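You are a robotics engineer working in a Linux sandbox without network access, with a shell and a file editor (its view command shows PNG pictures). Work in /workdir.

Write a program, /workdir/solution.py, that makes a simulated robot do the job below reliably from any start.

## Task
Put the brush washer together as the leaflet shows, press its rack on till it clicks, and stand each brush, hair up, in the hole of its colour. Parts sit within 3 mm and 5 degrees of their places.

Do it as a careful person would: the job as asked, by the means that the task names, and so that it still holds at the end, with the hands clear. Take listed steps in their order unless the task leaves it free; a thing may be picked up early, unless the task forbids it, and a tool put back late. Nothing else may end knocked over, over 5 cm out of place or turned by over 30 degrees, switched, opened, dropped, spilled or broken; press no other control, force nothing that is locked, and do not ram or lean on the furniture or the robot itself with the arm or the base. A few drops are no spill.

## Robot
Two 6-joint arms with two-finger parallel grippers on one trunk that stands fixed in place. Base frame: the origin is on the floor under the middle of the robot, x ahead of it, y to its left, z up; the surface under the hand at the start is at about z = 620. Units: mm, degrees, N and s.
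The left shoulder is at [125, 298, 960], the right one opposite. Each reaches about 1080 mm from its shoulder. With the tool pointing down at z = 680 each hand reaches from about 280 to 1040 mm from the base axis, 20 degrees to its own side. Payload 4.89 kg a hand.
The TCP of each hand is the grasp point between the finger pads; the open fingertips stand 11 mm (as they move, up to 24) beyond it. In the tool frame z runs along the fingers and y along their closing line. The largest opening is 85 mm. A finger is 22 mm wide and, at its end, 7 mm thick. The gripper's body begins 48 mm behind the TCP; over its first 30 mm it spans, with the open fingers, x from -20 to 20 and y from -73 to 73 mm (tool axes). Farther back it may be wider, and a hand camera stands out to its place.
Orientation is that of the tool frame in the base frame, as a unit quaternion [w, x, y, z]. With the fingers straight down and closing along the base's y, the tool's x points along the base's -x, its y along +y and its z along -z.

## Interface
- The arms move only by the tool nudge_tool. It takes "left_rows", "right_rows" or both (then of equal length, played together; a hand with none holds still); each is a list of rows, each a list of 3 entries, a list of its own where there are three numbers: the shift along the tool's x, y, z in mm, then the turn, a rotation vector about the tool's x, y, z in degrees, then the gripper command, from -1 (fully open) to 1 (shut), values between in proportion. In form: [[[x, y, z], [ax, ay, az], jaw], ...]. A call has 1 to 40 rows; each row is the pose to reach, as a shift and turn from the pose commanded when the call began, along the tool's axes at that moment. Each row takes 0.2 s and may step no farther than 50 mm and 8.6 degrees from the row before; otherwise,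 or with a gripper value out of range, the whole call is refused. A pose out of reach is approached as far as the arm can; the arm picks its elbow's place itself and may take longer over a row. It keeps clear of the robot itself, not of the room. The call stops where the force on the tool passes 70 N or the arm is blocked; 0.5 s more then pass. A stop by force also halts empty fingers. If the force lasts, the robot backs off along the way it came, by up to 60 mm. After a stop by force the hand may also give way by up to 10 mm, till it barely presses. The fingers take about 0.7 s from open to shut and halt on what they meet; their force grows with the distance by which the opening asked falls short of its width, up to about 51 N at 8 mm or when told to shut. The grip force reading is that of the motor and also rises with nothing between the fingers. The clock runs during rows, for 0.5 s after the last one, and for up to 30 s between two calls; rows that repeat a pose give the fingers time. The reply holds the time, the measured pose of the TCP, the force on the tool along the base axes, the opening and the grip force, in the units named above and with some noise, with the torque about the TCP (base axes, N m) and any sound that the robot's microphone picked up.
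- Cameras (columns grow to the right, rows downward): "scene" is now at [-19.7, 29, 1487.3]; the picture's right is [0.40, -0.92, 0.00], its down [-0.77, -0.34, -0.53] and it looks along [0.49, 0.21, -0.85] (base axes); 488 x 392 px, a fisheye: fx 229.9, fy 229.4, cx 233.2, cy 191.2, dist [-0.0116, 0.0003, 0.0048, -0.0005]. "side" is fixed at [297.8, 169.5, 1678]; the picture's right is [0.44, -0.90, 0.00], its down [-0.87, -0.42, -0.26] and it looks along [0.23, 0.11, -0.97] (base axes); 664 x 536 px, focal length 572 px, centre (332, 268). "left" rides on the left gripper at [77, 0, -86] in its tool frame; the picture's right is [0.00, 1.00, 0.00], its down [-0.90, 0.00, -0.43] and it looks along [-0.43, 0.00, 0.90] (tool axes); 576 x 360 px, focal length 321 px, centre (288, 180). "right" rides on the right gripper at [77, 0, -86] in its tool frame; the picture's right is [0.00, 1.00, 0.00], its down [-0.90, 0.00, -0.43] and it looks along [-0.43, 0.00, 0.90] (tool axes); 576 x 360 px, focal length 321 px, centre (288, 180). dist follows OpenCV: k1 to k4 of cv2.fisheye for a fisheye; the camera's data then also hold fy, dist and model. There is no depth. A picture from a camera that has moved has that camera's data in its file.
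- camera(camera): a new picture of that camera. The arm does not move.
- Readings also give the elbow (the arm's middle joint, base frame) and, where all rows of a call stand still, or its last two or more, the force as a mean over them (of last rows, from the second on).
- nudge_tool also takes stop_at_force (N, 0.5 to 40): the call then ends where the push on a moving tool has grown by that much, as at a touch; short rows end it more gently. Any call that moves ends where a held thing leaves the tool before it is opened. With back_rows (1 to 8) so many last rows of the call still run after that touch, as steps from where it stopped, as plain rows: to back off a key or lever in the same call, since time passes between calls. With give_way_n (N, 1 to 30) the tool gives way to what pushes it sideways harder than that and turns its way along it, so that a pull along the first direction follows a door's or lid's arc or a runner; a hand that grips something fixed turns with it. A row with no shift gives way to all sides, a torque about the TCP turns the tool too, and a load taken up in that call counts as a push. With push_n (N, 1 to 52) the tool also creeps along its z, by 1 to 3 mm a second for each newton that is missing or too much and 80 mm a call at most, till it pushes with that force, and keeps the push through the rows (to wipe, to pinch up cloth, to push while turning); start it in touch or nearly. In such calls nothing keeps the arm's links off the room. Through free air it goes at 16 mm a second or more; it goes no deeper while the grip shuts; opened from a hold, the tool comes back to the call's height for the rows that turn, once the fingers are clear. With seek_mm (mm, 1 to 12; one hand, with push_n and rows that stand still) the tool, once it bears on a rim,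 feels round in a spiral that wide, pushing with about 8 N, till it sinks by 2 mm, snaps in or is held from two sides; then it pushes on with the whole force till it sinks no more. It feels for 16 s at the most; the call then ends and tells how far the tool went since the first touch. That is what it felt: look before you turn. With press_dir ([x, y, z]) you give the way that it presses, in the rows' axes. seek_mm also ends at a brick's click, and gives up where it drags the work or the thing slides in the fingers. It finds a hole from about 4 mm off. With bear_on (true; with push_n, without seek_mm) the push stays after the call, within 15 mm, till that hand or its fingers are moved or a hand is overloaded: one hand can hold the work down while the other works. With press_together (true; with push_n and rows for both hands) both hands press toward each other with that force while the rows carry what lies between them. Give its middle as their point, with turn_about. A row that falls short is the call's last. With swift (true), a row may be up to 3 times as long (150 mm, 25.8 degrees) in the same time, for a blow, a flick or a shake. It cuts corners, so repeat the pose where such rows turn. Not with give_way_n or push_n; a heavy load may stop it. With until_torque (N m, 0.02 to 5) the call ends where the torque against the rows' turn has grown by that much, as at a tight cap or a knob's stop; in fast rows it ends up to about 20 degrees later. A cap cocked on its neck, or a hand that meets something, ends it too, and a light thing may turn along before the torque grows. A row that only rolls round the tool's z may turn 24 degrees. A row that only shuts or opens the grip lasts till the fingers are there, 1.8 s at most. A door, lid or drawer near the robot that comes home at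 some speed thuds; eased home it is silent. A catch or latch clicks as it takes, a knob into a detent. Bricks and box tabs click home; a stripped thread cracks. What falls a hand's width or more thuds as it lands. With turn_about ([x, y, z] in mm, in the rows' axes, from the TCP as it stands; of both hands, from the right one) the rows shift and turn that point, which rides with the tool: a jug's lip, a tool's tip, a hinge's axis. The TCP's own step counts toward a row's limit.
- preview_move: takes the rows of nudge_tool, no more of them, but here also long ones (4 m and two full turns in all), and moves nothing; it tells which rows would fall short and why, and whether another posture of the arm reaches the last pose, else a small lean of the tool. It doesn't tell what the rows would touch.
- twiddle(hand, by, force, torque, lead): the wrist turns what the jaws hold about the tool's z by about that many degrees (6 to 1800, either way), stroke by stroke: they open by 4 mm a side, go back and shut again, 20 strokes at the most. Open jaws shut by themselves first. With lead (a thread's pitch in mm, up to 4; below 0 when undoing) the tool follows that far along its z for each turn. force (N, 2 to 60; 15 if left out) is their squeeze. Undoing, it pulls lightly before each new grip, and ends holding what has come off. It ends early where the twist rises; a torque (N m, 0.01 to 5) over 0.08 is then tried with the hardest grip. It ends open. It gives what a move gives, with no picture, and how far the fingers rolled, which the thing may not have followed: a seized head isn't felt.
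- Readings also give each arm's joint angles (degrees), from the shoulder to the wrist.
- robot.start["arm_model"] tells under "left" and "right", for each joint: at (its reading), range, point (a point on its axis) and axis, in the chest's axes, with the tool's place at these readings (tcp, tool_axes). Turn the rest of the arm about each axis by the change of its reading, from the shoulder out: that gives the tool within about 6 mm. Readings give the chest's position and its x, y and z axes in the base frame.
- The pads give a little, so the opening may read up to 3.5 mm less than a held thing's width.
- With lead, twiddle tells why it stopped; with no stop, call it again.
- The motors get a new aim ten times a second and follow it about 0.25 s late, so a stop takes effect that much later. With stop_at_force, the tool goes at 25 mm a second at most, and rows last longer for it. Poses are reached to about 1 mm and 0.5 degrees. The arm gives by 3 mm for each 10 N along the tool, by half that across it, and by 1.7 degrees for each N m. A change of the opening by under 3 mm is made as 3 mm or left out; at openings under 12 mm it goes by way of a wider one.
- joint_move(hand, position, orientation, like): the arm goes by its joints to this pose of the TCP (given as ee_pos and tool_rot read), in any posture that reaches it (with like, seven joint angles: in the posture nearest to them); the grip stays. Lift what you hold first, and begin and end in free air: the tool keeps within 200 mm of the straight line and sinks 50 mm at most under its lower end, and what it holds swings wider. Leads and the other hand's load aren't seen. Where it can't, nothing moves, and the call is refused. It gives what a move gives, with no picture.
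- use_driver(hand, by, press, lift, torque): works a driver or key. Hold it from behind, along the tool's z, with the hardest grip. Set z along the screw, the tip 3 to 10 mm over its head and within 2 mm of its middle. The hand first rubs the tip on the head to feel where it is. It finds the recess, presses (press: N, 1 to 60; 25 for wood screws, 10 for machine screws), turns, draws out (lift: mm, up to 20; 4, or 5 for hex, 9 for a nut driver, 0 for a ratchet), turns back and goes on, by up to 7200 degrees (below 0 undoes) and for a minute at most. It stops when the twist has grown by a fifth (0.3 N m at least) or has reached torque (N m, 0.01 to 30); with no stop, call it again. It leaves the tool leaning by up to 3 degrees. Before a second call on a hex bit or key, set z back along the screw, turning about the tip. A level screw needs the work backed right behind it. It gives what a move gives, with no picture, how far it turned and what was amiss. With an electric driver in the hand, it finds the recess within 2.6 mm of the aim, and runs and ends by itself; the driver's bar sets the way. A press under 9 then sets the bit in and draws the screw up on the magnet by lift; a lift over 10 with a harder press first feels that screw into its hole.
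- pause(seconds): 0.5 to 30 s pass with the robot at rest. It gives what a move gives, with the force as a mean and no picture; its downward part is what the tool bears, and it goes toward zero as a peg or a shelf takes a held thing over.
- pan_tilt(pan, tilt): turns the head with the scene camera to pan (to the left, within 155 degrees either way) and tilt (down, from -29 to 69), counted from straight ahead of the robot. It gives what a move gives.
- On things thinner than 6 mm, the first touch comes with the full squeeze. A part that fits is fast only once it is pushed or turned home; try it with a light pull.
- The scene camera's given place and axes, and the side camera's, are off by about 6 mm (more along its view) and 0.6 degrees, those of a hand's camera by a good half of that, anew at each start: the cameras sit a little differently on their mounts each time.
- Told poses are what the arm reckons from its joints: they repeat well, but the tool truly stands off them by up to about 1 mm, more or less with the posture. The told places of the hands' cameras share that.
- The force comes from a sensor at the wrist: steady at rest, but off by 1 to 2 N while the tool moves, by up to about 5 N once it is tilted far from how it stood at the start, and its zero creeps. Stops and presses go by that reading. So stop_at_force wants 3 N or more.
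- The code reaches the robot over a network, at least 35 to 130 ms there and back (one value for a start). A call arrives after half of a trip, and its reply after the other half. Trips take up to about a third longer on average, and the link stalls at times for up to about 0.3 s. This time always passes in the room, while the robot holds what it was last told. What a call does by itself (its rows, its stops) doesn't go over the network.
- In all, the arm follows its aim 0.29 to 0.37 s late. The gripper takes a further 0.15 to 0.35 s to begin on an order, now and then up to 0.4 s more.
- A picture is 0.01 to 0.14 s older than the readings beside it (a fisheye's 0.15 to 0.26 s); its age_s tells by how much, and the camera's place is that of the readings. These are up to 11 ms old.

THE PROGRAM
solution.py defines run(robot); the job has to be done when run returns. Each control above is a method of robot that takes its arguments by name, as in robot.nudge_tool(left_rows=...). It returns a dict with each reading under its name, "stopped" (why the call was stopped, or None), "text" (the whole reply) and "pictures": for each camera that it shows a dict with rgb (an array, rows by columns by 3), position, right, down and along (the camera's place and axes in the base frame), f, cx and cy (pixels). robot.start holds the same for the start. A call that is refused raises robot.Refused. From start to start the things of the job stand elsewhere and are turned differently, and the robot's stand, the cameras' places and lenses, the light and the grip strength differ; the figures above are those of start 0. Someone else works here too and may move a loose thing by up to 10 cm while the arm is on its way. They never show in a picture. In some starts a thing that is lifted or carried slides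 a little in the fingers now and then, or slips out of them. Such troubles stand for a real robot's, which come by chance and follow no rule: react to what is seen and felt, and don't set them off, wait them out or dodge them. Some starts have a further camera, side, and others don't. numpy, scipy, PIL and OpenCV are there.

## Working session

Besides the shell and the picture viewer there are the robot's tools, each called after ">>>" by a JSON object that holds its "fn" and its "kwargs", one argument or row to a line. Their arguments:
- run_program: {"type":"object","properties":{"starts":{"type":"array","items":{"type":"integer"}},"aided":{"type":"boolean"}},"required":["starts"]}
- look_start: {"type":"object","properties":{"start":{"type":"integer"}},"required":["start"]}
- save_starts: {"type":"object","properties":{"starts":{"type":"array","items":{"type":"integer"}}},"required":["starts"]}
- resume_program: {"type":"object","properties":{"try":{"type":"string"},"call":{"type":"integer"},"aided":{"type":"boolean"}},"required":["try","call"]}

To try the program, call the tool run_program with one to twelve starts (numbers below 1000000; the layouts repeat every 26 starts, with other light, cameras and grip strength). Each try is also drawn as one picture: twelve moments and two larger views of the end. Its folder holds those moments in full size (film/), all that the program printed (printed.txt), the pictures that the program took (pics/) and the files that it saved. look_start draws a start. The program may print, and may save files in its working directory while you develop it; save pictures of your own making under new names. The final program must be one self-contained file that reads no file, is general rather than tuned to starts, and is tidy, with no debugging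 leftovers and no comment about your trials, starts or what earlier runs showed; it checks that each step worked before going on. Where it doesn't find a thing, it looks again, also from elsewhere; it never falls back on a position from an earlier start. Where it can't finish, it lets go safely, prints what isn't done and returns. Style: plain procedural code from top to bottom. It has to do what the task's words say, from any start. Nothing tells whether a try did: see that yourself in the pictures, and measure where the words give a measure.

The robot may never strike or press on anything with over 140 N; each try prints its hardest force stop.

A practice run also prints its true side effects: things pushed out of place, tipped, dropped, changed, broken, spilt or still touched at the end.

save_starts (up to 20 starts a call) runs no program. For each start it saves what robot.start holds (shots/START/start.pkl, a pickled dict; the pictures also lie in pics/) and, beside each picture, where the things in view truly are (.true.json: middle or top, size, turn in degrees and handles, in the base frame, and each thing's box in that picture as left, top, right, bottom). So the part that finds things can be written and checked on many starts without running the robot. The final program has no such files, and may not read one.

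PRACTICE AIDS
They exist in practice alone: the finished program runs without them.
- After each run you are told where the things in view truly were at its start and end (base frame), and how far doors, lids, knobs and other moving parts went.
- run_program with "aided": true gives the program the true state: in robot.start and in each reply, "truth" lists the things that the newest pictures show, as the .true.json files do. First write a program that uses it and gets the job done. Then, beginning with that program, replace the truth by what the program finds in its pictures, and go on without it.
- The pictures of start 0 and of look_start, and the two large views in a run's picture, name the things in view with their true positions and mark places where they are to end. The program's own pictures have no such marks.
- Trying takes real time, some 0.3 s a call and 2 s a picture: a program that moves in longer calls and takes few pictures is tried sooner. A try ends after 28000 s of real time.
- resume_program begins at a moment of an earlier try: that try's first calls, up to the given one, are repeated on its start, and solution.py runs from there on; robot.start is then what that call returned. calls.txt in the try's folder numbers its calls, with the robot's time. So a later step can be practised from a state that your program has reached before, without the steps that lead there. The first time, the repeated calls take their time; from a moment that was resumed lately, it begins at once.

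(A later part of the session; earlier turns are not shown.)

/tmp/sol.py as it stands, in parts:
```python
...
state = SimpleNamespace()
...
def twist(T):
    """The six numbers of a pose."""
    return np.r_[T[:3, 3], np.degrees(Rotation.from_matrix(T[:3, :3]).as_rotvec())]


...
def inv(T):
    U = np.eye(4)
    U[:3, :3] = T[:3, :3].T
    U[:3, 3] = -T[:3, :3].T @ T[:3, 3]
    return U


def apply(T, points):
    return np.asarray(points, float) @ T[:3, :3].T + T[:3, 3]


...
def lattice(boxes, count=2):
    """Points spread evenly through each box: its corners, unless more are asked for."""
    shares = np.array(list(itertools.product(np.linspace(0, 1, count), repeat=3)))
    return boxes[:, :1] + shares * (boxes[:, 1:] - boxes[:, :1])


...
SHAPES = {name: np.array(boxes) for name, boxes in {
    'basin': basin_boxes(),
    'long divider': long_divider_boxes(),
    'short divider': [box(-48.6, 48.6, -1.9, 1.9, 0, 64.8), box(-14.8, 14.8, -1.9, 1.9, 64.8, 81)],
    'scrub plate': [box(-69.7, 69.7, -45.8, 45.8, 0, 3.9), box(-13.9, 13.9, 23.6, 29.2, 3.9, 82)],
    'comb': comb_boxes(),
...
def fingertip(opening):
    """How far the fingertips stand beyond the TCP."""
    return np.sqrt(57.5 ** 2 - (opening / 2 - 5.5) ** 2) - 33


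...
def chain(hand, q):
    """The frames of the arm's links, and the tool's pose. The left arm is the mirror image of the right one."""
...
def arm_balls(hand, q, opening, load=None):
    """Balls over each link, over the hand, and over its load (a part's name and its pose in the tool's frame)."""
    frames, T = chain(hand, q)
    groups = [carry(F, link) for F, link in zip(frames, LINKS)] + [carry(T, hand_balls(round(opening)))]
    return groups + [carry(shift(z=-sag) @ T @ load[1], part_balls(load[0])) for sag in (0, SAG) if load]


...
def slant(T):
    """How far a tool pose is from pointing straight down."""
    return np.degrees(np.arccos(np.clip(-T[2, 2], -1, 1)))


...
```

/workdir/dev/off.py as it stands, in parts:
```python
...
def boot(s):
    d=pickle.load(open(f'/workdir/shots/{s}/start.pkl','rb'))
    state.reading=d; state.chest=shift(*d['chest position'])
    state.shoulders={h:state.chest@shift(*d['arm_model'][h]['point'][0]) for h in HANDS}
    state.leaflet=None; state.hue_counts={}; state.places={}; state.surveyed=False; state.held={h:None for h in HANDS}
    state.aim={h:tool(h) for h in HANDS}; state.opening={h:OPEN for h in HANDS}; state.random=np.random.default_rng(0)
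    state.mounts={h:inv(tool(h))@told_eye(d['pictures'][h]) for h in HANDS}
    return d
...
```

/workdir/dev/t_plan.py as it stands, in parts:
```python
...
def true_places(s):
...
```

View /tmp/m.png

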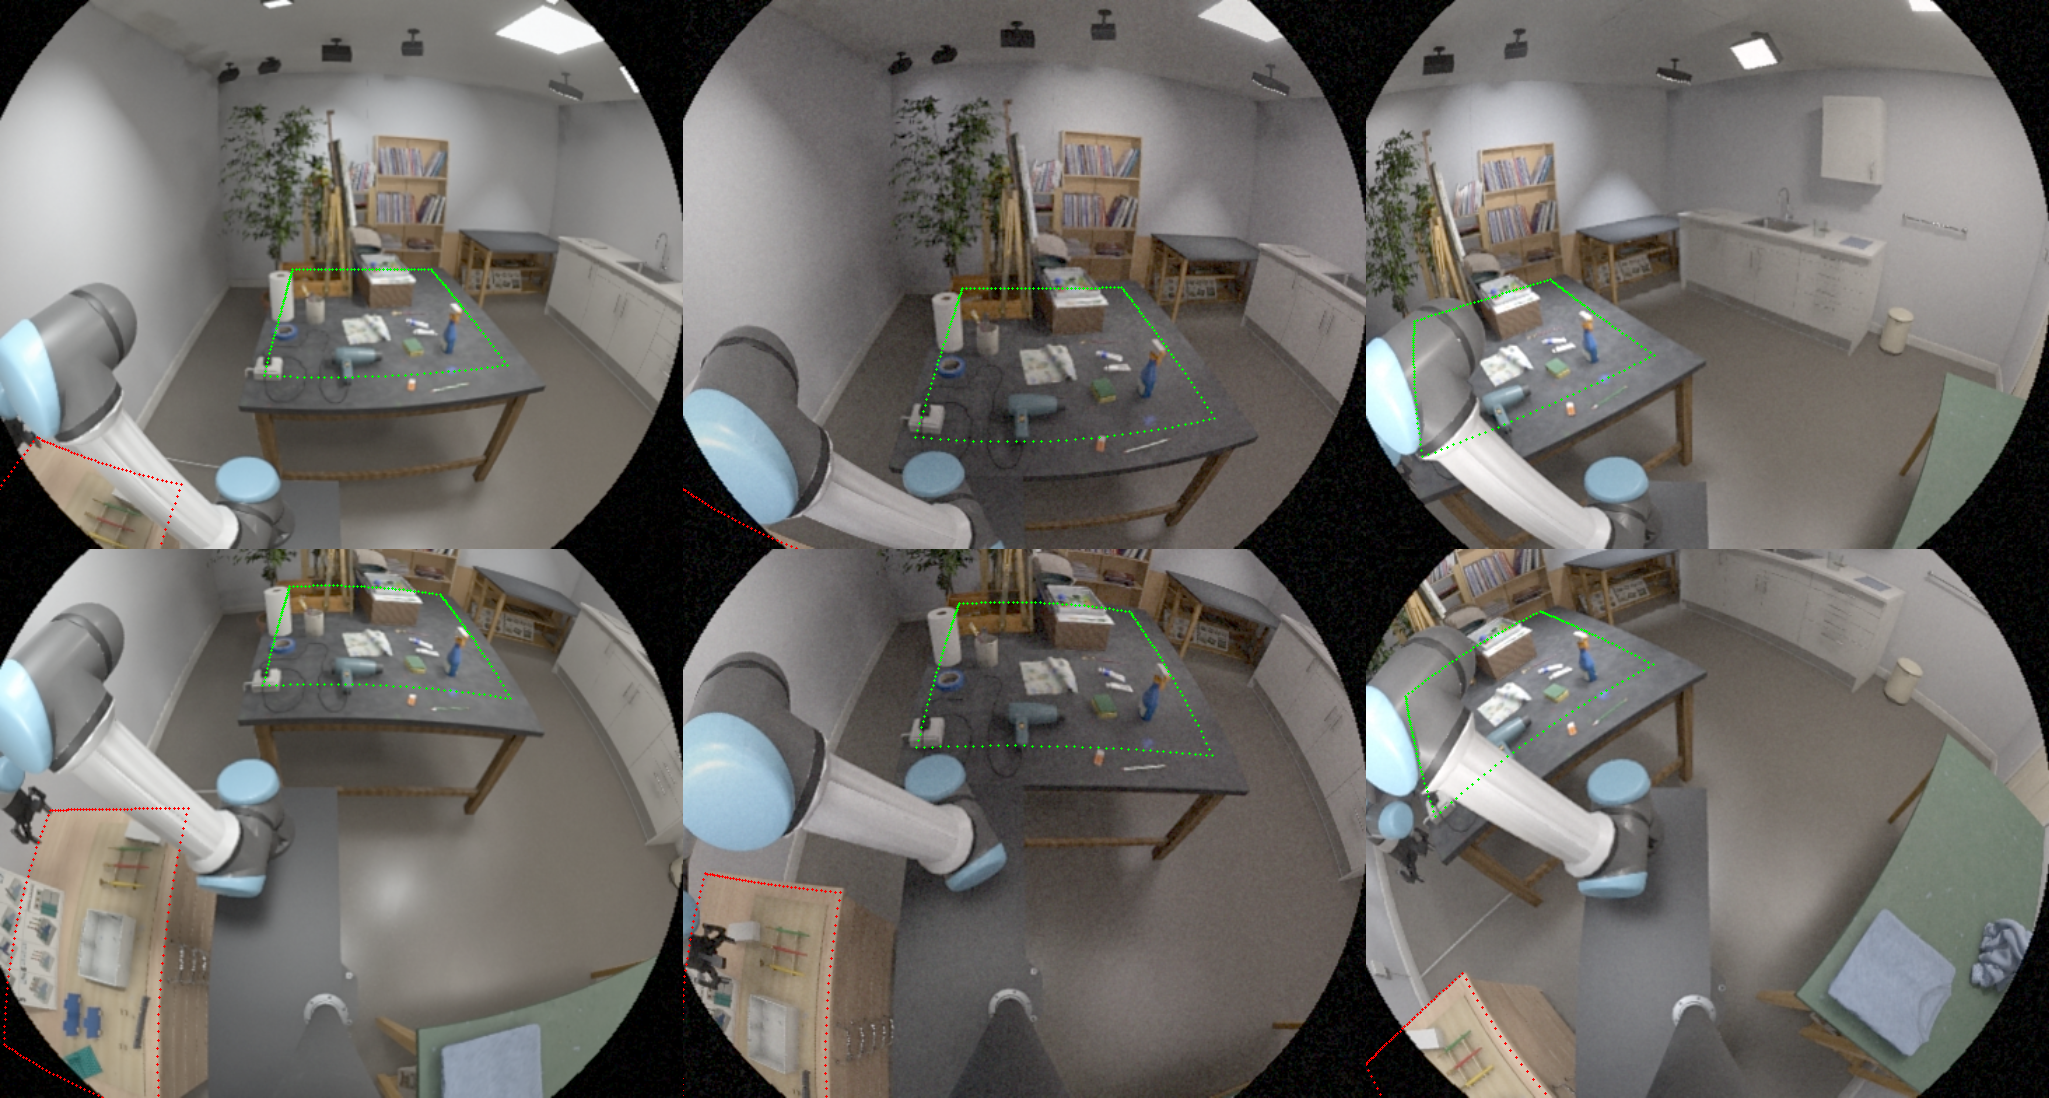

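```bash
cd /workdir
cat > /tmp/b.py <<'E'
import sys; sys.path.insert(0,'/workdir/dev')
from t_plan import *
from scipy.optimize import minimize
for s in (8,14,4,1):
    d=boot(s); P=true_places(s); S=state.shoulders['right'][:3,3]; T=P['scrub plate']
    c=apply(T,lattice(SHAPES['scrub plate'])[0][::2]); print(s,twist(inv(P['basin'])@T),np.linalg.norm(c[:,:2]-S[:2],axis=1), np.linalg.norm(apply(T,[[-14,26,70],[14,26,70]])[:,:2]-S[:2],axis=1))
for z0 in (633,700):
  for op in (0,85):
    def tip(q):
        T=chain('right',q)[1]; return apply(T,[11,op/2+7,fingertip(op)]),T
    def f(q):
        p,T=tip(q); B=np.concatenate(arm_balls('right',q,op)[2:])
        return -np.linalg.norm(p[:2]-S[:2])+0.5*(p[2]-z0)**2+0.5*max(0,631-(B[:,2]-B[:,3]).min())**2
    best=None
    for k in range(12):
        r=minimize(f,[30,100,5,150,90+np.random.normal()*10,np.random.uniform(-170,170)],bounds=[(-170,170),(0,112),(3,160),(-66,273),(10,170),(-175,175)],method='L-BFGS-B')
        if best is None or r.fun<best.fun: best=r
    print(z0,op,-best.fun,best.x,slant(tip(best.x)[1]))
E
python3 /tmp/b.py
```

```text
8 [  70.  423.    0.   -0.   -0. -148.] [1214.79 1185.23 1085.7  1052.51] [1138.13 1111.62]
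14 [  66.  414.    0.   -0.   -0. -126.] [1192.78 1196.   1053.38 1057.02] [1139.1  1111.15]
4 [ 47. 388.   0.   0.   0.  -4.] [ 945.2  1024.23 1025.44 1098.71] [1035.61 1050.84]
1 [ 25. 375.   0.   0.   0.   0.] [ 919.68  995.72 1006.96 1076.85] [1010.48 1027.06]
633 0 1062.1927919053967 [  30.    105.76    3.    160.64   76.25 -111.13] 53.161931379859034
633 85 1046.7506195628848 [ 30.   102.43   3.   146.08  97.92  12.83] 41.275522324690456
700 0 1086.2478608290216 [ 29.93 102.19   3.   158.23  79.87 147.53] 53.711435902573946
700 85 1091.5751484895131 [ 30.   101.89   3.   149.44  78.02 106.71] 45.804800090593545
```

```bash
cd /workdir && wc -l dev/*.py && cat dev/build.sh
```

```text
    26 dev/c1.py
     9 dev/g1.py
    19 dev/g2.py
    26 dev/g3.py
    18 dev/g4.py
   129 dev/geo.py
   109 dev/geo_base.py
     4 dev/m180.py
    12 dev/mont.py
    34 dev/off.py
    19 dev/ortho.py
    45 dev/p0_dev.py
   226 dev/p1_base.py
   316 dev/p2_arm.py
   352 dev/p3_see.py
   540 dev/p4_job.py
    12 dev/summ.py
     8 dev/t_board.py
    16 dev/t_kin.py
    39 dev/t_plan.py
    19 dev/t_search.py
    18 dev/t_search2.py
    19 dev/x_pass.py
    39 dev/xlib.py
  2054 total
#!/bin/bash
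# usage: build.sh dev|final [job file] [out]
cd /workdir/dev
job=${2:-p4_job.py}; out=${3:-/workdir/solution.py}
if [ "$1" = final ]; then
  cat p1_base.py p2_arm.py p3_see.py $job | sed -E 's/^from p[0-9]_[a-z]+ import \*$/\n/' | grep -v '#DEV' > $out
else
  cat p1_base.py p0_dev.py p2_arm.py p3_see.py $job | sed -E 's/^from p[0-9]_[a-z]+ import \*$/\n/' > $out
fi
python3 -m py_compile $out && wc -l $out
```

```bash
cd /workdir && cat dev/p0_dev.py dev/p1_base.py
```

```text
import time as _time
DEV = {'n': 0, 't0': _time.time(), 'pics': True, 'dir': '.'}
def log(*a):
    import numpy as np
    def f(x):
        if isinstance(x, np.ndarray): return np.array2string(np.round(x, 2), max_line_width=200, suppress_small=True)
        if isinstance(x, float): return '%.2f' % x
        return str(x)
    with open(DEV['dir'] + '/log.txt', 'a') as o:
        o.write('%6.1f c%d ' % (state.reading.get('clock', 0), DEV.get('calls', 0)) + ' '.join(map(f, a)) + '\n')
def remarks():
    keys = ('clock', 'left_', 'right_', 'chest', 'head', 'left joints allow', 'right joints allow')
    return ' | '.join(l for l in state.reading['text'].split('\n') if l.strip() and not l.startswith(keys))
def overlay(name, T, view, s=1.5):
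    im = cv2.resize((255 * (np.clip(view.rgb[:, :, ::-1], 0, 255) / 255.) ** .7).astype(np.uint8), None, fx=s, fy=s, interpolation=cv2.INTER_CUBIC)
    C = eye(view)
    pieces = apply(T, edges(name, apply(inv(T), C[:3, 3])))
    ok = in_sight(pieces.mean(1), C[:3, 3], screens(name), view.arms) & (apply(inv(C), pieces)[..., 2].min(1) > 20)
    if name not in BRUSHES: ok &= in_sight(pieces.mean(1), C[:3, 3], [(T, SHAPES[name])], slack=0)
    for p, q in project(view, pieces[ok]):
        p, q = p * .75 + q * .25, p * .25 + q * .75
        cv2.line(im, tuple((((p + .5) * s - .5) * 16).astype(int).tolist()), tuple((((q + .5) * s - .5) * 16).astype(int).tolist()), (255, 0, 255), 1, cv2.LINE_AA, 4)
    return cv2.rotate(im, cv2.ROTATE_180)
def show(name, T, views, share, weight, x):
    DEV['n'] += 1
    log('  fit', DEV['n'], name, len(views), 'share', float(share), 'w', round(weight), 'x', x[:6], 'at', twist(T), *(['mount', x[6:12]] if abs(x[6]) > .01 else []))
    if DEV['pics']:
        cv2.imwrite(DEV['dir'] + '/f%03d.jpg' % DEV['n'], np.concatenate([overlay(name, T, v) for v in views[-2:]], 1), [1, 85])
class counted:
    def __init__(self, robot): self.r = robot
    def __getattr__(self, k):
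        v = getattr(self.r, k)
        if k in ('start', 'Refused'): return v
        def call(**kw):
            DEV['calls'] = DEV.get('calls', 0) + 1
            out = v(**kw)
            if k == 'camera' and DEV['pics']:
                import pickle
                pic = out['pictures'][kw['camera']]
                keep = {a: b for a, b in vars(state).items() if a != 'robot'}
                keep['reading'] = {a: b for a, b in state.reading.items() if a != 'pictures'}
                pickle.dump((kw['camera'], pic, keep), open('c%03d.pkl' % DEV['calls'], 'wb'))
                log('snap', kw['camera'], 'cpu', _time.process_time())
            return out
        return call
"""Assembles the brush washer and stands the brushes in its rack.

Poses are 4 x 4 matrices in mm. The frames of the board and of the basin have their origin on the board under the
basin's middle, x toward the rack's socket, y to the left and z up. A part's frame has its origin in the middle of its
underside, x along its length, y through its thickness and z up as it is to stand.
"""
import heapq
import itertools
from functools import lru_cache
from types import SimpleNamespace

import cv2
import numpy as np
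from scipy.spatial.transform import Rotation

HANDS = ('left', 'right')
state = SimpleNamespace()


class Trouble(Exception):
    """A step did not work."""


# ---------------------------------------------------------------- poses

def pose(d):
    """A pose from six numbers: a shift and a rotation vector in degrees."""
    T = np.eye(4)
    T[:3, :3] = cv2.Rodrigues(np.radians(np.asarray(d[3:], float)))[0]
    T[:3, 3] = d[:3]
    return T


def twist(T):
    """The six numbers of a pose."""
    return np.r_[T[:3, 3], np.degrees(Rotation.from_matrix(T[:3, :3]).as_rotvec())]


def shift(x=0, y=0, z=0):
    T = np.eye(4)
    T[:3, 3] = x, y, z
    return T


def turn(x=0, y=0, z=0):
    return pose((0, 0, 0, x, y, z))


def inv(T):
    U = np.eye(4)
    U[:3, :3] = T[:3, :3].T
    U[:3, 3] = -T[:3, :3].T @ T[:3, 3]
    return U


def apply(T, points):
    return np.asarray(points, float) @ T[:3, :3].T + T[:3, 3]


def apart(A, B):
    """The distance and the angle between two poses."""
    d = twist(inv(A) @ B)
    return np.linalg.norm(d[:3]), np.linalg.norm(d[3:])


def unit(v):
    return v / np.maximum(np.linalg.norm(v, axis=-1, keepdims=True), 1e-9)


def level(T):
    """The upright pose with the same place and heading."""
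    return shift(*T[:3, 3]) @ turn(z=np.degrees(np.arctan2(T[1, 0], T[0, 0])))


def other(hand):
    return HANDS[1 - HANDS.index(hand)]


# ---------------------------------------------------------------- shapes

def box(x0, x1, y0, y1, z0, z1):
    return np.sort(np.array([[x0, y0, z0], [x1, y1, z1]], float), axis=0)


def lattice(boxes, count=2):
    """Points spread evenly through each box: its corners, unless more are asked for."""
    shares = np.array(list(itertools.product(np.linspace(0, 1, count), repeat=3)))
    return boxes[:, :1] + shares * (boxes[:, 1:] - boxes[:, :1])


def basin_boxes():
    back, front, rim, floor, wall = 45.3, -104.5, 70, 5.2, 3.55
    middle = (back + front) / 2
    boxes = [box(front, back, -105, 105, 0, floor), box(back, 105.6, -80, 80, 0, 6.8),
             box(back, 65.9, -80, 80, 6.8, 13.8), box(101.5, 105.6, -80, 80, 6.8, 13.8)]
    for s in (-1, 1):
        boxes += [box(front + wall, back - wall, s * 105, s * (105 - wall), floor, rim),
                  box(65.9, 101.5, s * 76, s * 80, 6.8, 13.8),
                  box(middle + s * 2.6, middle + s * 6.4, wall - 105, wall - 100, floor, rim)]
    for x, s in ((front, 1), (back, -1)):
        inner = x + s * wall
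        boxes += [box(x, inner, -105, 40.2, floor, rim), box(x, inner, 49.8, 105, floor, rim),
                  box(x, inner, 40.2, 49.8, floor, 59)]
        boxes += [box(inner, inner + s * 5, t * 2.6, t * 6.4, floor, rim) for t in (-1, 1)]
    return boxes


def long_divider_boxes():
    boxes = [box(-70.3, 70.3, -1.9, 1.9, 0, 64.8)]
    for s in (-1, 1):
        boxes += [box(s * 20.2, s * 49.8, -1.9, 1.9, 64.8, 81), box(s * 2.6, s * 6.3, -1.9, -6.9, 0, 64.8)]
    return boxes


def comb_boxes():
    boxes = [box(-82.9, 82.9, -3.85, 3.85, 0, 16), box(-30, 30, -3.85, 3.85, 16, 30)]
    for s in (-1, 1):
        boxes += [box(s * 37.7, s * 49.9, -3.85, 3.85, 16, 30), box(s * 54.1, s * 82.9, -3.85, 3.85, 16, 30)]
        boxes += [box(s * 76.2, s * 82.9, t * 3.85, t * 7.8, 0, 7.4) for t in (-1, 1)]
    return boxes


def board_boxes():
    """The board, the table under it, the rails of the brushes and the blocks that hold parts upright."""
    boxes = [box(-165, 165, -440, 440, -9, 0), box(-210, 510, -500, 500, -629, -9)]
    boxes += [box(x - 3, x + 3, -342, -196, 0, 21) for x in (-79, 3)]
    for x, span in ((80, 50), (-5, 30), (-108, 55)):
        boxes += [box(x - 12, x + 12, y - 8, y + 8, 0, 15) for y in (240 - span, 240 + span)]
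    return boxes


RINGS = {'red': -52.0, 'yellow': 0.0, 'green': 52.0}
BRUSHES = {colour + ' brush': x for colour, x in RINGS.items()}
RACK_TOP, HOLE_FLOOR = 62, 8
HANDLE = np.array([[0, 2.8], [20, 3.7], [50, 4.6], [80, 5.15], [110, 5.45], [143, 5.15]])   # place along it, radius
SHAPES = {name: np.array(boxes) for name, boxes in {
    'basin': basin_boxes(),
    'long divider': long_divider_boxes(),
    'short divider': [box(-48.6, 48.6, -1.9, 1.9, 0, 64.8), box(-14.8, 14.8, -1.9, 1.9, 64.8, 81)],
    'scrub plate': [box(-69.7, 69.7, -45.8, 45.8, 0, 3.9), box(-13.9, 13.9, 23.6, 29.2, 3.9, 82)],
    'comb': comb_boxes(),
    'rack': [box(-75, 75, -16.85, 16.85, 0, RACK_TOP)],
    **{name: [box(-4, 4, -4, 4, 0, 40), box(-5.4, 5.4, -5.4, 5.4, 40, 143), box(-4, 4, -4, 4, 143, 195)]
       for name in BRUSHES},
}.items()}
COLOURS = {'basin': 'grey', 'long divider': 'blue', 'short divider': 'blue', 'scrub plate': 'teal', 'comb': 'grey',
           'rack': 'grey', **{name: name.split()[0] for name in BRUSHES}}
SEATS = {'long divider': shift(-29.6, 0, 5), 'short divider': shift(-29.6, -51.6, 5) @ turn(z=90),
         'scrub plate': shift(-29.6, 53.9, 5), 'comb': shift(-29.6, 45, 59), 'rack': shift(83.7, 0, 6.8) @ turn(z=-90)}
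ROLLS = {'basin': (0,), 'long divider': (0, 90, -90), 'short divider': (0, 90), 'scrub plate': (0, -102, 132),
         'comb': (0, 100), 'rack': (0, 90), **{name: (90,) for name in BRUSHES}}   # the ways that a part can rest
STEPS = list(SEATS) + list(BRUSHES)
REVERSIBLE = ('short divider', 'comb')

BOARD = np.array(board_boxes())
TABLE_TOP, BOARD_THICKNESS, RAIL_HEIGHT = 620, 9, 15
WALLS = np.array([box(520, 700, -1500, 1100, -629, 2000), box(-1500, 700, 890, 1100, -629, 2000)])
TRUNK = np.array([box(-120, 170, -555, 555, -230, -160), box(-125, -35, -45, 45, -160, 450),
                  box(-140, 40, -90, 90, 450, 640)])
LEAFLET_WIDTH, LEAFLET_DEPTH, LEAFLET_HEIGHT = 420, 193, 265


def middle(name):
    return (SHAPES[name].min((0, 1)) + SHAPES[name].max((0, 1))) / 2


def centre(name, T):
    return apply(T, middle(name))


def circle(place, radius, count=10):
    """A level circle as short straight pieces."""
    a = np.linspace(0, 2 * np.pi, count + 1)
    rim = place + radius / np.cos(np.pi / count) ** 0.8 * np.c_[np.cos(a), np.sin(a), 0 * a]
    return np.stack([rim[:-1], rim[1:]], 1)


@lru_cache(None)
def creases(name):
    """The edges of a part, as short pieces given by their two ends."""
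    boxes, found, axes = SHAPES[name], {}, np.eye(3)
    quadrants = 0.02 * np.array(list(itertools.product((-1, 1), repeat=2)))
    longest = 16 if name == 'basin' else 10
    for b, a in itertools.product(boxes, range(3)):
        u, v = (a + 1) % 3, (a + 2) % 3
        cuts = np.unique(np.clip(boxes[:, :, a], b[0, a], b[1, a]))
        for cu, cv in itertools.product(b[:, u], b[:, v]):
            foot = cu * axes[u] + cv * axes[v]
            stretches = foot + np.outer((cuts[1:] + cuts[:-1]) / 2, axes[a])
            probes = (stretches[:, None] + quadrants @ axes[[u, v]])[:, :, None]
            filled = ((probes > boxes[:, 0]) & (probes < boxes[:, 1])).all(-1).any(-1).sum(-1)
            for is_edge, run in itertools.groupby(range(len(stretches)), lambda i: filled[i] % 2):
                run = list(run)
                low, high = cuts[run[0]], cuts[run[-1] + 1]
                ends = foot + np.outer(np.linspace(low, high, int(np.ceil((high - low) / longest)) + 1), axes[a])
                if is_edge:
                    found.update({tuple(np.round(p + q, 2)): (p, q) for p, q in zip(ends, ends[1:])})
    pieces = np.array(list(found.values()))
    if name == 'rack':
        pieces = np.concatenate([pieces] + [circle([x, 0, RACK_TOP + 0.05], 12.25) for x in RINGS.values()])
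    return pieces


def edges(name, eye):
    """The edges that a part shows to a point in its frame. A brush shows the outline of its handle."""
    if name not in BRUSHES:
        return creases(name)
    z = np.linspace(0, HANDLE[-1, 0], 15)
    across = unit(np.cross(eye, [0, 0, 1])) * np.interp(z, *HANDLE.T)[:, None]
    ring = np.r_[np.outer(z, [0, 0, 1]) + across, (np.outer(z, [0, 0, 1]) - across)[::-1]]
    return np.stack([ring, np.roll(ring, 1, axis=0)], 1)


@lru_cache(None)
def lumps(name):
    """The convex pieces of a part that have its colour, as points."""
    if name not in BRUSHES:
        return lattice(SHAPES[name])
    rims = [circle([0, 0, z], radius)[:, 0] for z, radius in HANDLE]
    return np.array([np.r_[a, b] for a, b in zip(rims, rims[1:])])


def resting(name, roll):
    """The pose of a part that is rolled about its x and rests with its middle over the origin."""
    T = turn(x=roll) @ shift(*-middle(name))
    return shift(z=-apply(T, lattice(SHAPES[name]))[..., 2].min()) @ T
```

```bash
cd /workdir && cat dev/p2_arm.py
```

```text
from p1_base import *
# ---------------------------------------------------------------- the arms as a model

UPPER_ARM, FOREARM, SIDEWAYS, WRIST, HAND_LENGTH = 425, 392, 134, 100, 242
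JOINT_RANGE = np.array([[-165, -90, 12, -60, 25, -170], [165, 107, 158, 266, 155, 170]])
HOME = np.array([-25, -15, 120, 105, 90, -25.0])
MIRRORS = {'right': np.eye(4), 'left': np.diag([1.0, -1, 1, 1])}
DOWN = turn(y=180)
OPEN = 85
SAG = 20   # room that is left under a load, in case it slides in the fingers


def rod(a, b, radius):
    """A row of overlapping balls, each as x, y, z, radius."""
    count = int(np.ceil(np.linalg.norm(np.subtract(a, b)) / radius)) + 1
    return np.c_[np.linspace(a, b, count), np.full(count, radius)]


def carry(T, balls):
    return np.c_[apply(T, balls[:, :3]), balls[:, 3]]


LINKS = [np.r_[rod((0, 0, -130), (0, 0, 20), 72), rod((0, 40, 0), (0, 158, 0), 66)],
         np.r_[rod((0, 138, 70), (0, 138, 400), 58), rod((0, 30, 425), (0, 150, 425), 66)],
         np.r_[rod((0, 7, 40), (0, 7, 330), 46), rod((0, -10, 392), (0, 30, 392), 50)],
         rod((-15, 134, 0), (60, 134, 0), 50),
         rod((0, 0, 20), (0, 0, -70), 48)]


def fingertip(opening):
    """How far the fingertips stand beyond the TCP."""
    return np.sqrt(57.5 ** 2 - (opening / 2 - 5.5) ** 2) - 33


@lru_cache(None)
def hand_balls(opening):
    """The gripper and its camera, in the tool's frame."""
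    h, tip = opening / 2, fingertip(opening)
    knuckle = (h + 25.7, tip - 51)
    finger = [rod((x, h + 3.75, tip - 3.75), (x, h + 3.75, tip - 34), 3.75)[::2] for x in (-7.3, 0, 7.3)]
    finger += [[[x, h + y, tip - 0.5, 0.5] for x in (-10, 10) for y in (0.5, 6.5)],
               rod((0, h + 7, tip - 15), (0, h + 12, tip - 40), 7)]
    finger += [rod((x, h + 7.7, tip - 44), (x, 13, -77), 8) for x in (-12, 12)]
    finger += [rod((0, h + 12, tip - 46), (0, *knuckle), 11),
               rod((0, *knuckle), (0, 55 + opening / 12, -63 - opening / 3.5), 13)]
    finger = np.concatenate(finger)
    body = [rod((0, -25, -69), (0, 25, -69), 22), rod((0, 0, -112), (0, 0, -140), 44),
            [[82, 0, -97, 36], [50, 0, -125, 22]]]
    return np.concatenate([finger, finger * [1, -1, 1, 1], *body])


@lru_cache(None)
def part_balls(name):
    """Balls over the surface of a part."""
    points = [np.array(list(itertools.product(*[np.linspace(lo, hi, int((hi - lo) / 12) + 2) for lo, hi in b.T])))
              for b in SHAPES[name]]
    points = np.concatenate(points)
    points = points[np.unique(np.round(points / 10), axis=0, return_index=True)[1]]
    return np.c_[points, np.full(len(points), 2.0)]


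def chain(hand, q):
    """The frames of the arm's links, and the tool's pose. The left arm is the mirror image of the right one."""
    frames = [state.shoulders[hand] @ MIRRORS[hand] @ turn(z=q[0])]
    for step in (turn(y=q[1]), shift(z=UPPER_ARM) @ turn(y=q[2]), shift(z=FOREARM) @ turn(y=-q[3]),
                 shift(WRIST, SIDEWAYS, 0) @ turn(x=90 - q[4])):
        frames.append(frames[-1] @ step)
    return frames, frames[-1] @ shift(z=-HAND_LENGTH) @ turn(z=-q[5]) @ DOWN @ MIRRORS[hand]


def solve(hand, T):
    """The joint angles for a tool pose in the working posture (elbow up, wrist forward), or None."""
    T = MIRRORS[hand] @ inv(state.shoulders[hand]) @ T @ MIRRORS[hand]
    along = T[:3, 2]
    wrist = T[:3, 3] - HAND_LENGTH * along
    radius = np.hypot(wrist[0], wrist[1])
    if radius < SIDEWAYS + 25:
        return None
    swing = np.arctan2(wrist[1], wrist[0]) - np.arcsin(SIDEWAYS / radius)
    out, side = np.array([np.cos(swing), np.sin(swing), 0]), np.array([-np.sin(swing), np.cos(swing), 0])
    pitch = np.arctan2(-along @ out, -along[2])
    link = np.cos(pitch) * out - [0, 0, np.sin(pitch)]
    reach = wrist - WRIST * link
    r, z = reach @ out, reach[2]
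    bend = (r * r + z * z - UPPER_ARM ** 2 - FOREARM ** 2) / (2 * UPPER_ARM * FOREARM)
    if abs(bend) >= 1:
        return None
    elbow = np.arccos(bend)
    lift = np.arctan2(r, z) - np.arctan2(FOREARM * np.sin(elbow), UPPER_ARM + FOREARM * bend)
    q = np.degrees([swing, lift, elbow, lift + elbow - pitch, np.arccos(np.clip(along @ side, -1, 1)),
                    np.arctan2(link @ T[:3, 1], -link @ T[:3, 0])])
    q = (q - JOINT_RANGE[0]) % 360 + JOINT_RANGE[0]
    return q if (q <= JOINT_RANGE[1]).all() else None


def arm_balls(hand, q, opening, load=None):
    """Balls over each link, over the hand, and over its load (a part's name and its pose in the tool's frame)."""
    frames, T = chain(hand, q)
    groups = [carry(F, link) for F, link in zip(frames, LINKS)] + [carry(T, hand_balls(round(opening)))]
    return groups + [carry(shift(z=-sag) @ T @ load[1], part_balls(load[0])) for sag in (0, SAG) if load]


def arm_now(hand, loaded=True):
    return np.concatenate(arm_balls(hand, joints(hand), width(hand), state.held[hand] if loaded else None))


# ---------------------------------------------------------------- keeping clear

def leaflet_solids():
    """The leaflet stands like a tent. Until it has been seen, a wider one stands in for it."""
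    known = state.leaflet is not None
    T = state.leaflet if known else state.board @ shift(275, 0, -BOARD_THICKNESS)
    half = LEAFLET_WIDTH / 2 + (8 if known else 130)
    lean = np.degrees(np.arctan2(LEAFLET_DEPTH / 2, LEAFLET_HEIGHT))
    slope = np.hypot(LEAFLET_DEPTH / 2, LEAFLET_HEIGHT)
    return [(T @ shift(x=-LEAFLET_DEPTH / 2) @ turn(y=lean), np.array([box(-5, 40, -half, half, 0, slope + 5)])),
            (T, np.array([box(-20, LEAFLET_DEPTH / 2, -half, half, 0, LEAFLET_HEIGHT - 40)]))]


def surroundings(without=(), more=None):
    """All that the arm has to keep clear of, as boxes. Parts that are still unseen may stand anywhere."""
    places = {name: T for name, T in {**state.places, **(more or {})}.items() if name not in without}
    solids = [(state.board, BOARD), (state.board, WALLS), (state.chest, TRUNK), *leaflet_solids()]
    solids += [(T, SHAPES[name]) for name, T in places.items()]
    if not state.surveyed:
        solids.append((state.board, np.array([box(-210, 250, -500, 500, 0, 90)])))
    frames = np.array([inv(T @ shift(*b.mean(0))) for T, boxes in solids for b in boxes])
    halves = np.concatenate([(boxes[:, 1] - boxes[:, 0]) / 2 for _, boxes in solids])
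    return frames[:, :3].reshape(-1, 4).T, halves


def gap_to_things(balls, world):
    frames, halves = world
    outside = np.abs((balls[:, :3] @ frames[:3] + frames[3]).reshape(len(balls), -1, 3)) - halves
    beyond = np.maximum(outside, 0)
    distance = np.sqrt(np.einsum('ijk,ijk->ij', beyond, beyond).min(1))
    return (np.where(distance > 0, distance, -3) - balls[:, 3]).min()


def gap_between(a, b):
    squares = (a[:, :3] ** 2).sum(1)[:, None] + (b[:, :3] ** 2).sum(1) - 2 * a[:, :3] @ b[:, :3].T
    return (np.sqrt(np.maximum(squares, 0)) - a[:, 3:] - b[:, 3]).min()


def clearance(hand, q, opening, load, world, neighbour):
    """The least gap from the arm to the things, to itself and to the balls of the other arm."""
    if q is None:
        return -np.inf
    base, upper, fore, *outer = arm_balls(hand, q, opening, load)
    tip = np.concatenate(outer)
    moving = np.concatenate([upper[2:], fore, tip])
    return min(gap_to_things(moving, world), gap_between(moving, neighbour),
               gap_between(tip, np.r_[base, upper[:-2]]) + 5, gap_between(np.concatenate(outer[2:]), fore) + 10)


def joint_line(hand, a, b, step):
    """Joint angles along the straight line from a to b, close enough for the tool to move by about a step."""
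    probes = [chain(hand, q)[1] for q in np.linspace(a, b, 7)]
    longest = max(max(d / step, angle / (step / 6)) for d, angle in map(apart, probes, probes[1:]))
    return np.linspace(a, b, int(np.ceil(max(6 * longest, np.abs(b - a).max() / 8))) + 2)[1:]


def ways(hand, a, b, any_posture):
    """Lists of corners that a way from a to b may take: straight, then over the top, then by chance."""
    yield [a, b]
    A, B = chain(hand, a)[1], chain(hand, b)[1]
    for rise, back in ((50, 0), (110, 0), (0, 70), (180, 0), (100, 70), (260, 0)):
        above = [solve(hand, shift(z=max(min(A[2, 3], B[2, 3]) + rise - T[2, 3], rise / 3)) @ T @ shift(z=-back))
                 for T in (A, B)]
        if not any_posture and all(q is not None for q in above):
            yield [a, *above, b]
    for spread in np.linspace(10, 60, 400):
        count = state.random.integers(1, 3)
        via = np.linspace(a, b, count + 2)[1:-1] + state.random.normal(0, spread, (count, 6)) * [.5, .5, .6, 1, .5, 1]
        yield [a, *np.clip(via, *JOINT_RANGE), b]


def in_working_posture(hand, q):
    same = solve(hand, chain(hand, q)[1])
    return same is not None and np.abs(same - q).max() < 1


def find_way(hand, goal, any_posture=False):
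    """A clear way to these joint angles, as its corners, or None. It may be tight only near its ends."""
    start = joints(hand)
    scene = (width(hand), state.held[hand], surroundings(), arm_now(other(hand)))
    ends = [(chain(hand, q)[1], clearance(hand, q, *scene) - 2) for q in (start, goal)]

    def is_clear(q):
        T = chain(hand, q)[1]
        need = min([22] + [gap + 0.1 * np.linalg.norm(T[:3, 3] - end[:3, 3]) for end, gap in ends])
        near_start = np.abs(q - start).max() < 10
        return (any_posture or near_start or in_working_posture(hand, q)) and clearance(hand, q, *scene) >= need

    for way in ways(hand, start, goal, any_posture):
        if all(map(is_clear, way[1:-1])):
            line = np.concatenate([joint_line(hand, a, b, 20) for a, b in zip(way, way[1:])])
            if all(map(is_clear, state.random.permutation(line))):
                return way
    return None


# ---------------------------------------------------------------- moving

def tool(hand):
    w, x, y, z = state.reading[hand + '_tool_rot']
    T = shift(*state.reading[hand + '_ee_pos'])
    T[:3, :3] = Rotation.from_quat([x, y, z, w]).as_matrix()
    return T


def joints(hand):
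    return np.delete(np.array(state.reading[hand + '_joint angles'], float), 2)


def width(hand):
    return float(np.clip(state.reading[hand + '_width'], 0, OPEN))


def force(hand):
    return np.array(state.reading[hand + '_wrist_force'], float)


def rest(seconds=0.5):
    state.reading = state.robot.pause(seconds=seconds)


def nudge(hand, poses, **options):
    """One call that takes the tool through these poses. Gives why it stopped early, or None."""
    jaw = 1 - 2 * state.opening[hand] / OPEN
    steps = [twist(inv(state.aim[hand]) @ T).tolist() for T in poses]
    state.reading = state.robot.nudge_tool(**{hand + '_rows': [[d[:3], d[3:], jaw] for d in steps]}, **options)
    stopped = state.reading['stopped']
    distance, angle = apart(poses[-1], tool(hand))
    unloaded = np.linalg.norm(force(hand)) < 5
    lost = stopped or 'push_n' in options or unloaded and (distance > 1.8 or angle > 0.8)
    log('nudge', hand, len(poses), options, 'off', round(distance, 1), round(angle, 2), force(hand), width(hand), stopped, remarks()) #DEV
    state.aim[hand] = tool(hand) if lost else poses[-1] @ pose(0.3 * twist(inv(poses[-1]) @ tool(hand)))
    state.clicked |= 'click' in state.reading['text']
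    return stopped


def follow(hand, poses, **options):
    """Takes the tool through any number of poses. Gives why it stopped early, or None."""
    while poses:
        count = len(list(itertools.takewhile(lambda T: apart(state.aim[hand], T)[1] < 110, poses[:40])))
        stopped = nudge(hand, poses[:count], **options)
        if stopped:
            return stopped
        poses = poses[count:]
    return None


def line(A, B, step):
    d = twist(inv(A) @ B)
    count = int(np.ceil(max(np.linalg.norm(d[:3]) / step, np.linalg.norm(d[3:]) / 5, 1)))
    return [A @ pose(d * k / count) for k in range(1, count + 1)]


def move(hand, T, step=20, **options):
    """Moves the tool in a straight line. Gives why it stopped early, or None."""
    return follow(hand, line(state.aim[hand], T, step), **options)


def set_fingers(hand, opening):
    if opening != state.opening[hand]:
        state.opening[hand] = opening
        nudge(hand, [state.aim[hand]] * 3)


def travel(hand, T):
    """Takes the tool to a pose by a clear way. False if there is none, or if the arm fell short."""
    goal = solve(hand, T)
    way = None if goal is None else find_way(hand, goal)
    if way is None:
        log('no way', hand, goal) #DEV
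        return False
    poses = line(state.aim[hand], chain(hand, way[0])[1], 30)
    for a, b in zip(way, way[1:]):
        for q in joint_line(hand, a, b, 26 if state.held[hand] else 36):
            U = chain(hand, q)[1]
            poses += line(poses[-1], U, 14) if U[2, 3] < state.board[2, 3] + 130 else [U]
        poses.append(poses[-1])
    stopped = follow(hand, poses)
    if stopped:
        raise Trouble(f'the {hand} arm was stopped on its way: {stopped}')
    distance, angle = apart(tool(hand), T)
    return distance < 6 and angle < 3


def go_home(hand):
    if np.abs(joints(hand) - HOME).max() > 5 and not travel(hand, chain(hand, HOME)[1]):
        raise Trouble(f'the {hand} arm found no way back')


def take_working_posture(hand):
    """Brings an arm that starts bent the other way round into the working posture, in short joint moves."""
    for _ in range(5):
        if in_working_posture(hand, joints(hand)):
            return
        way = find_way(hand, HOME, any_posture=True) or []
        for q in (q for a, b in zip(way, way[1:]) for q in joint_line(hand, a, b, 150)):
            T = chain(hand, q)[1]
            x, y, z, w = Rotation.from_matrix(T[:3, :3]).as_quat().tolist()
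            try:
                state.reading = state.robot.joint_move(hand=hand, position=T[:3, 3].tolist(), orientation=[w, x, y, z],
                                                       like=np.insert(q, 2, 0).tolist())
            except state.robot.Refused as refusal:
                log('refused', q, refusal) #DEV
                break
            log('joint', q, joints(hand), remarks()) #DEV
            state.aim[hand] = tool(hand)
            if state.reading['stopped'] or np.abs(joints(hand) - q).max() > 15:
                break
    if not in_working_posture(hand, joints(hand)):
        raise Trouble(f'the {hand} arm could not be brought into its working posture')
```

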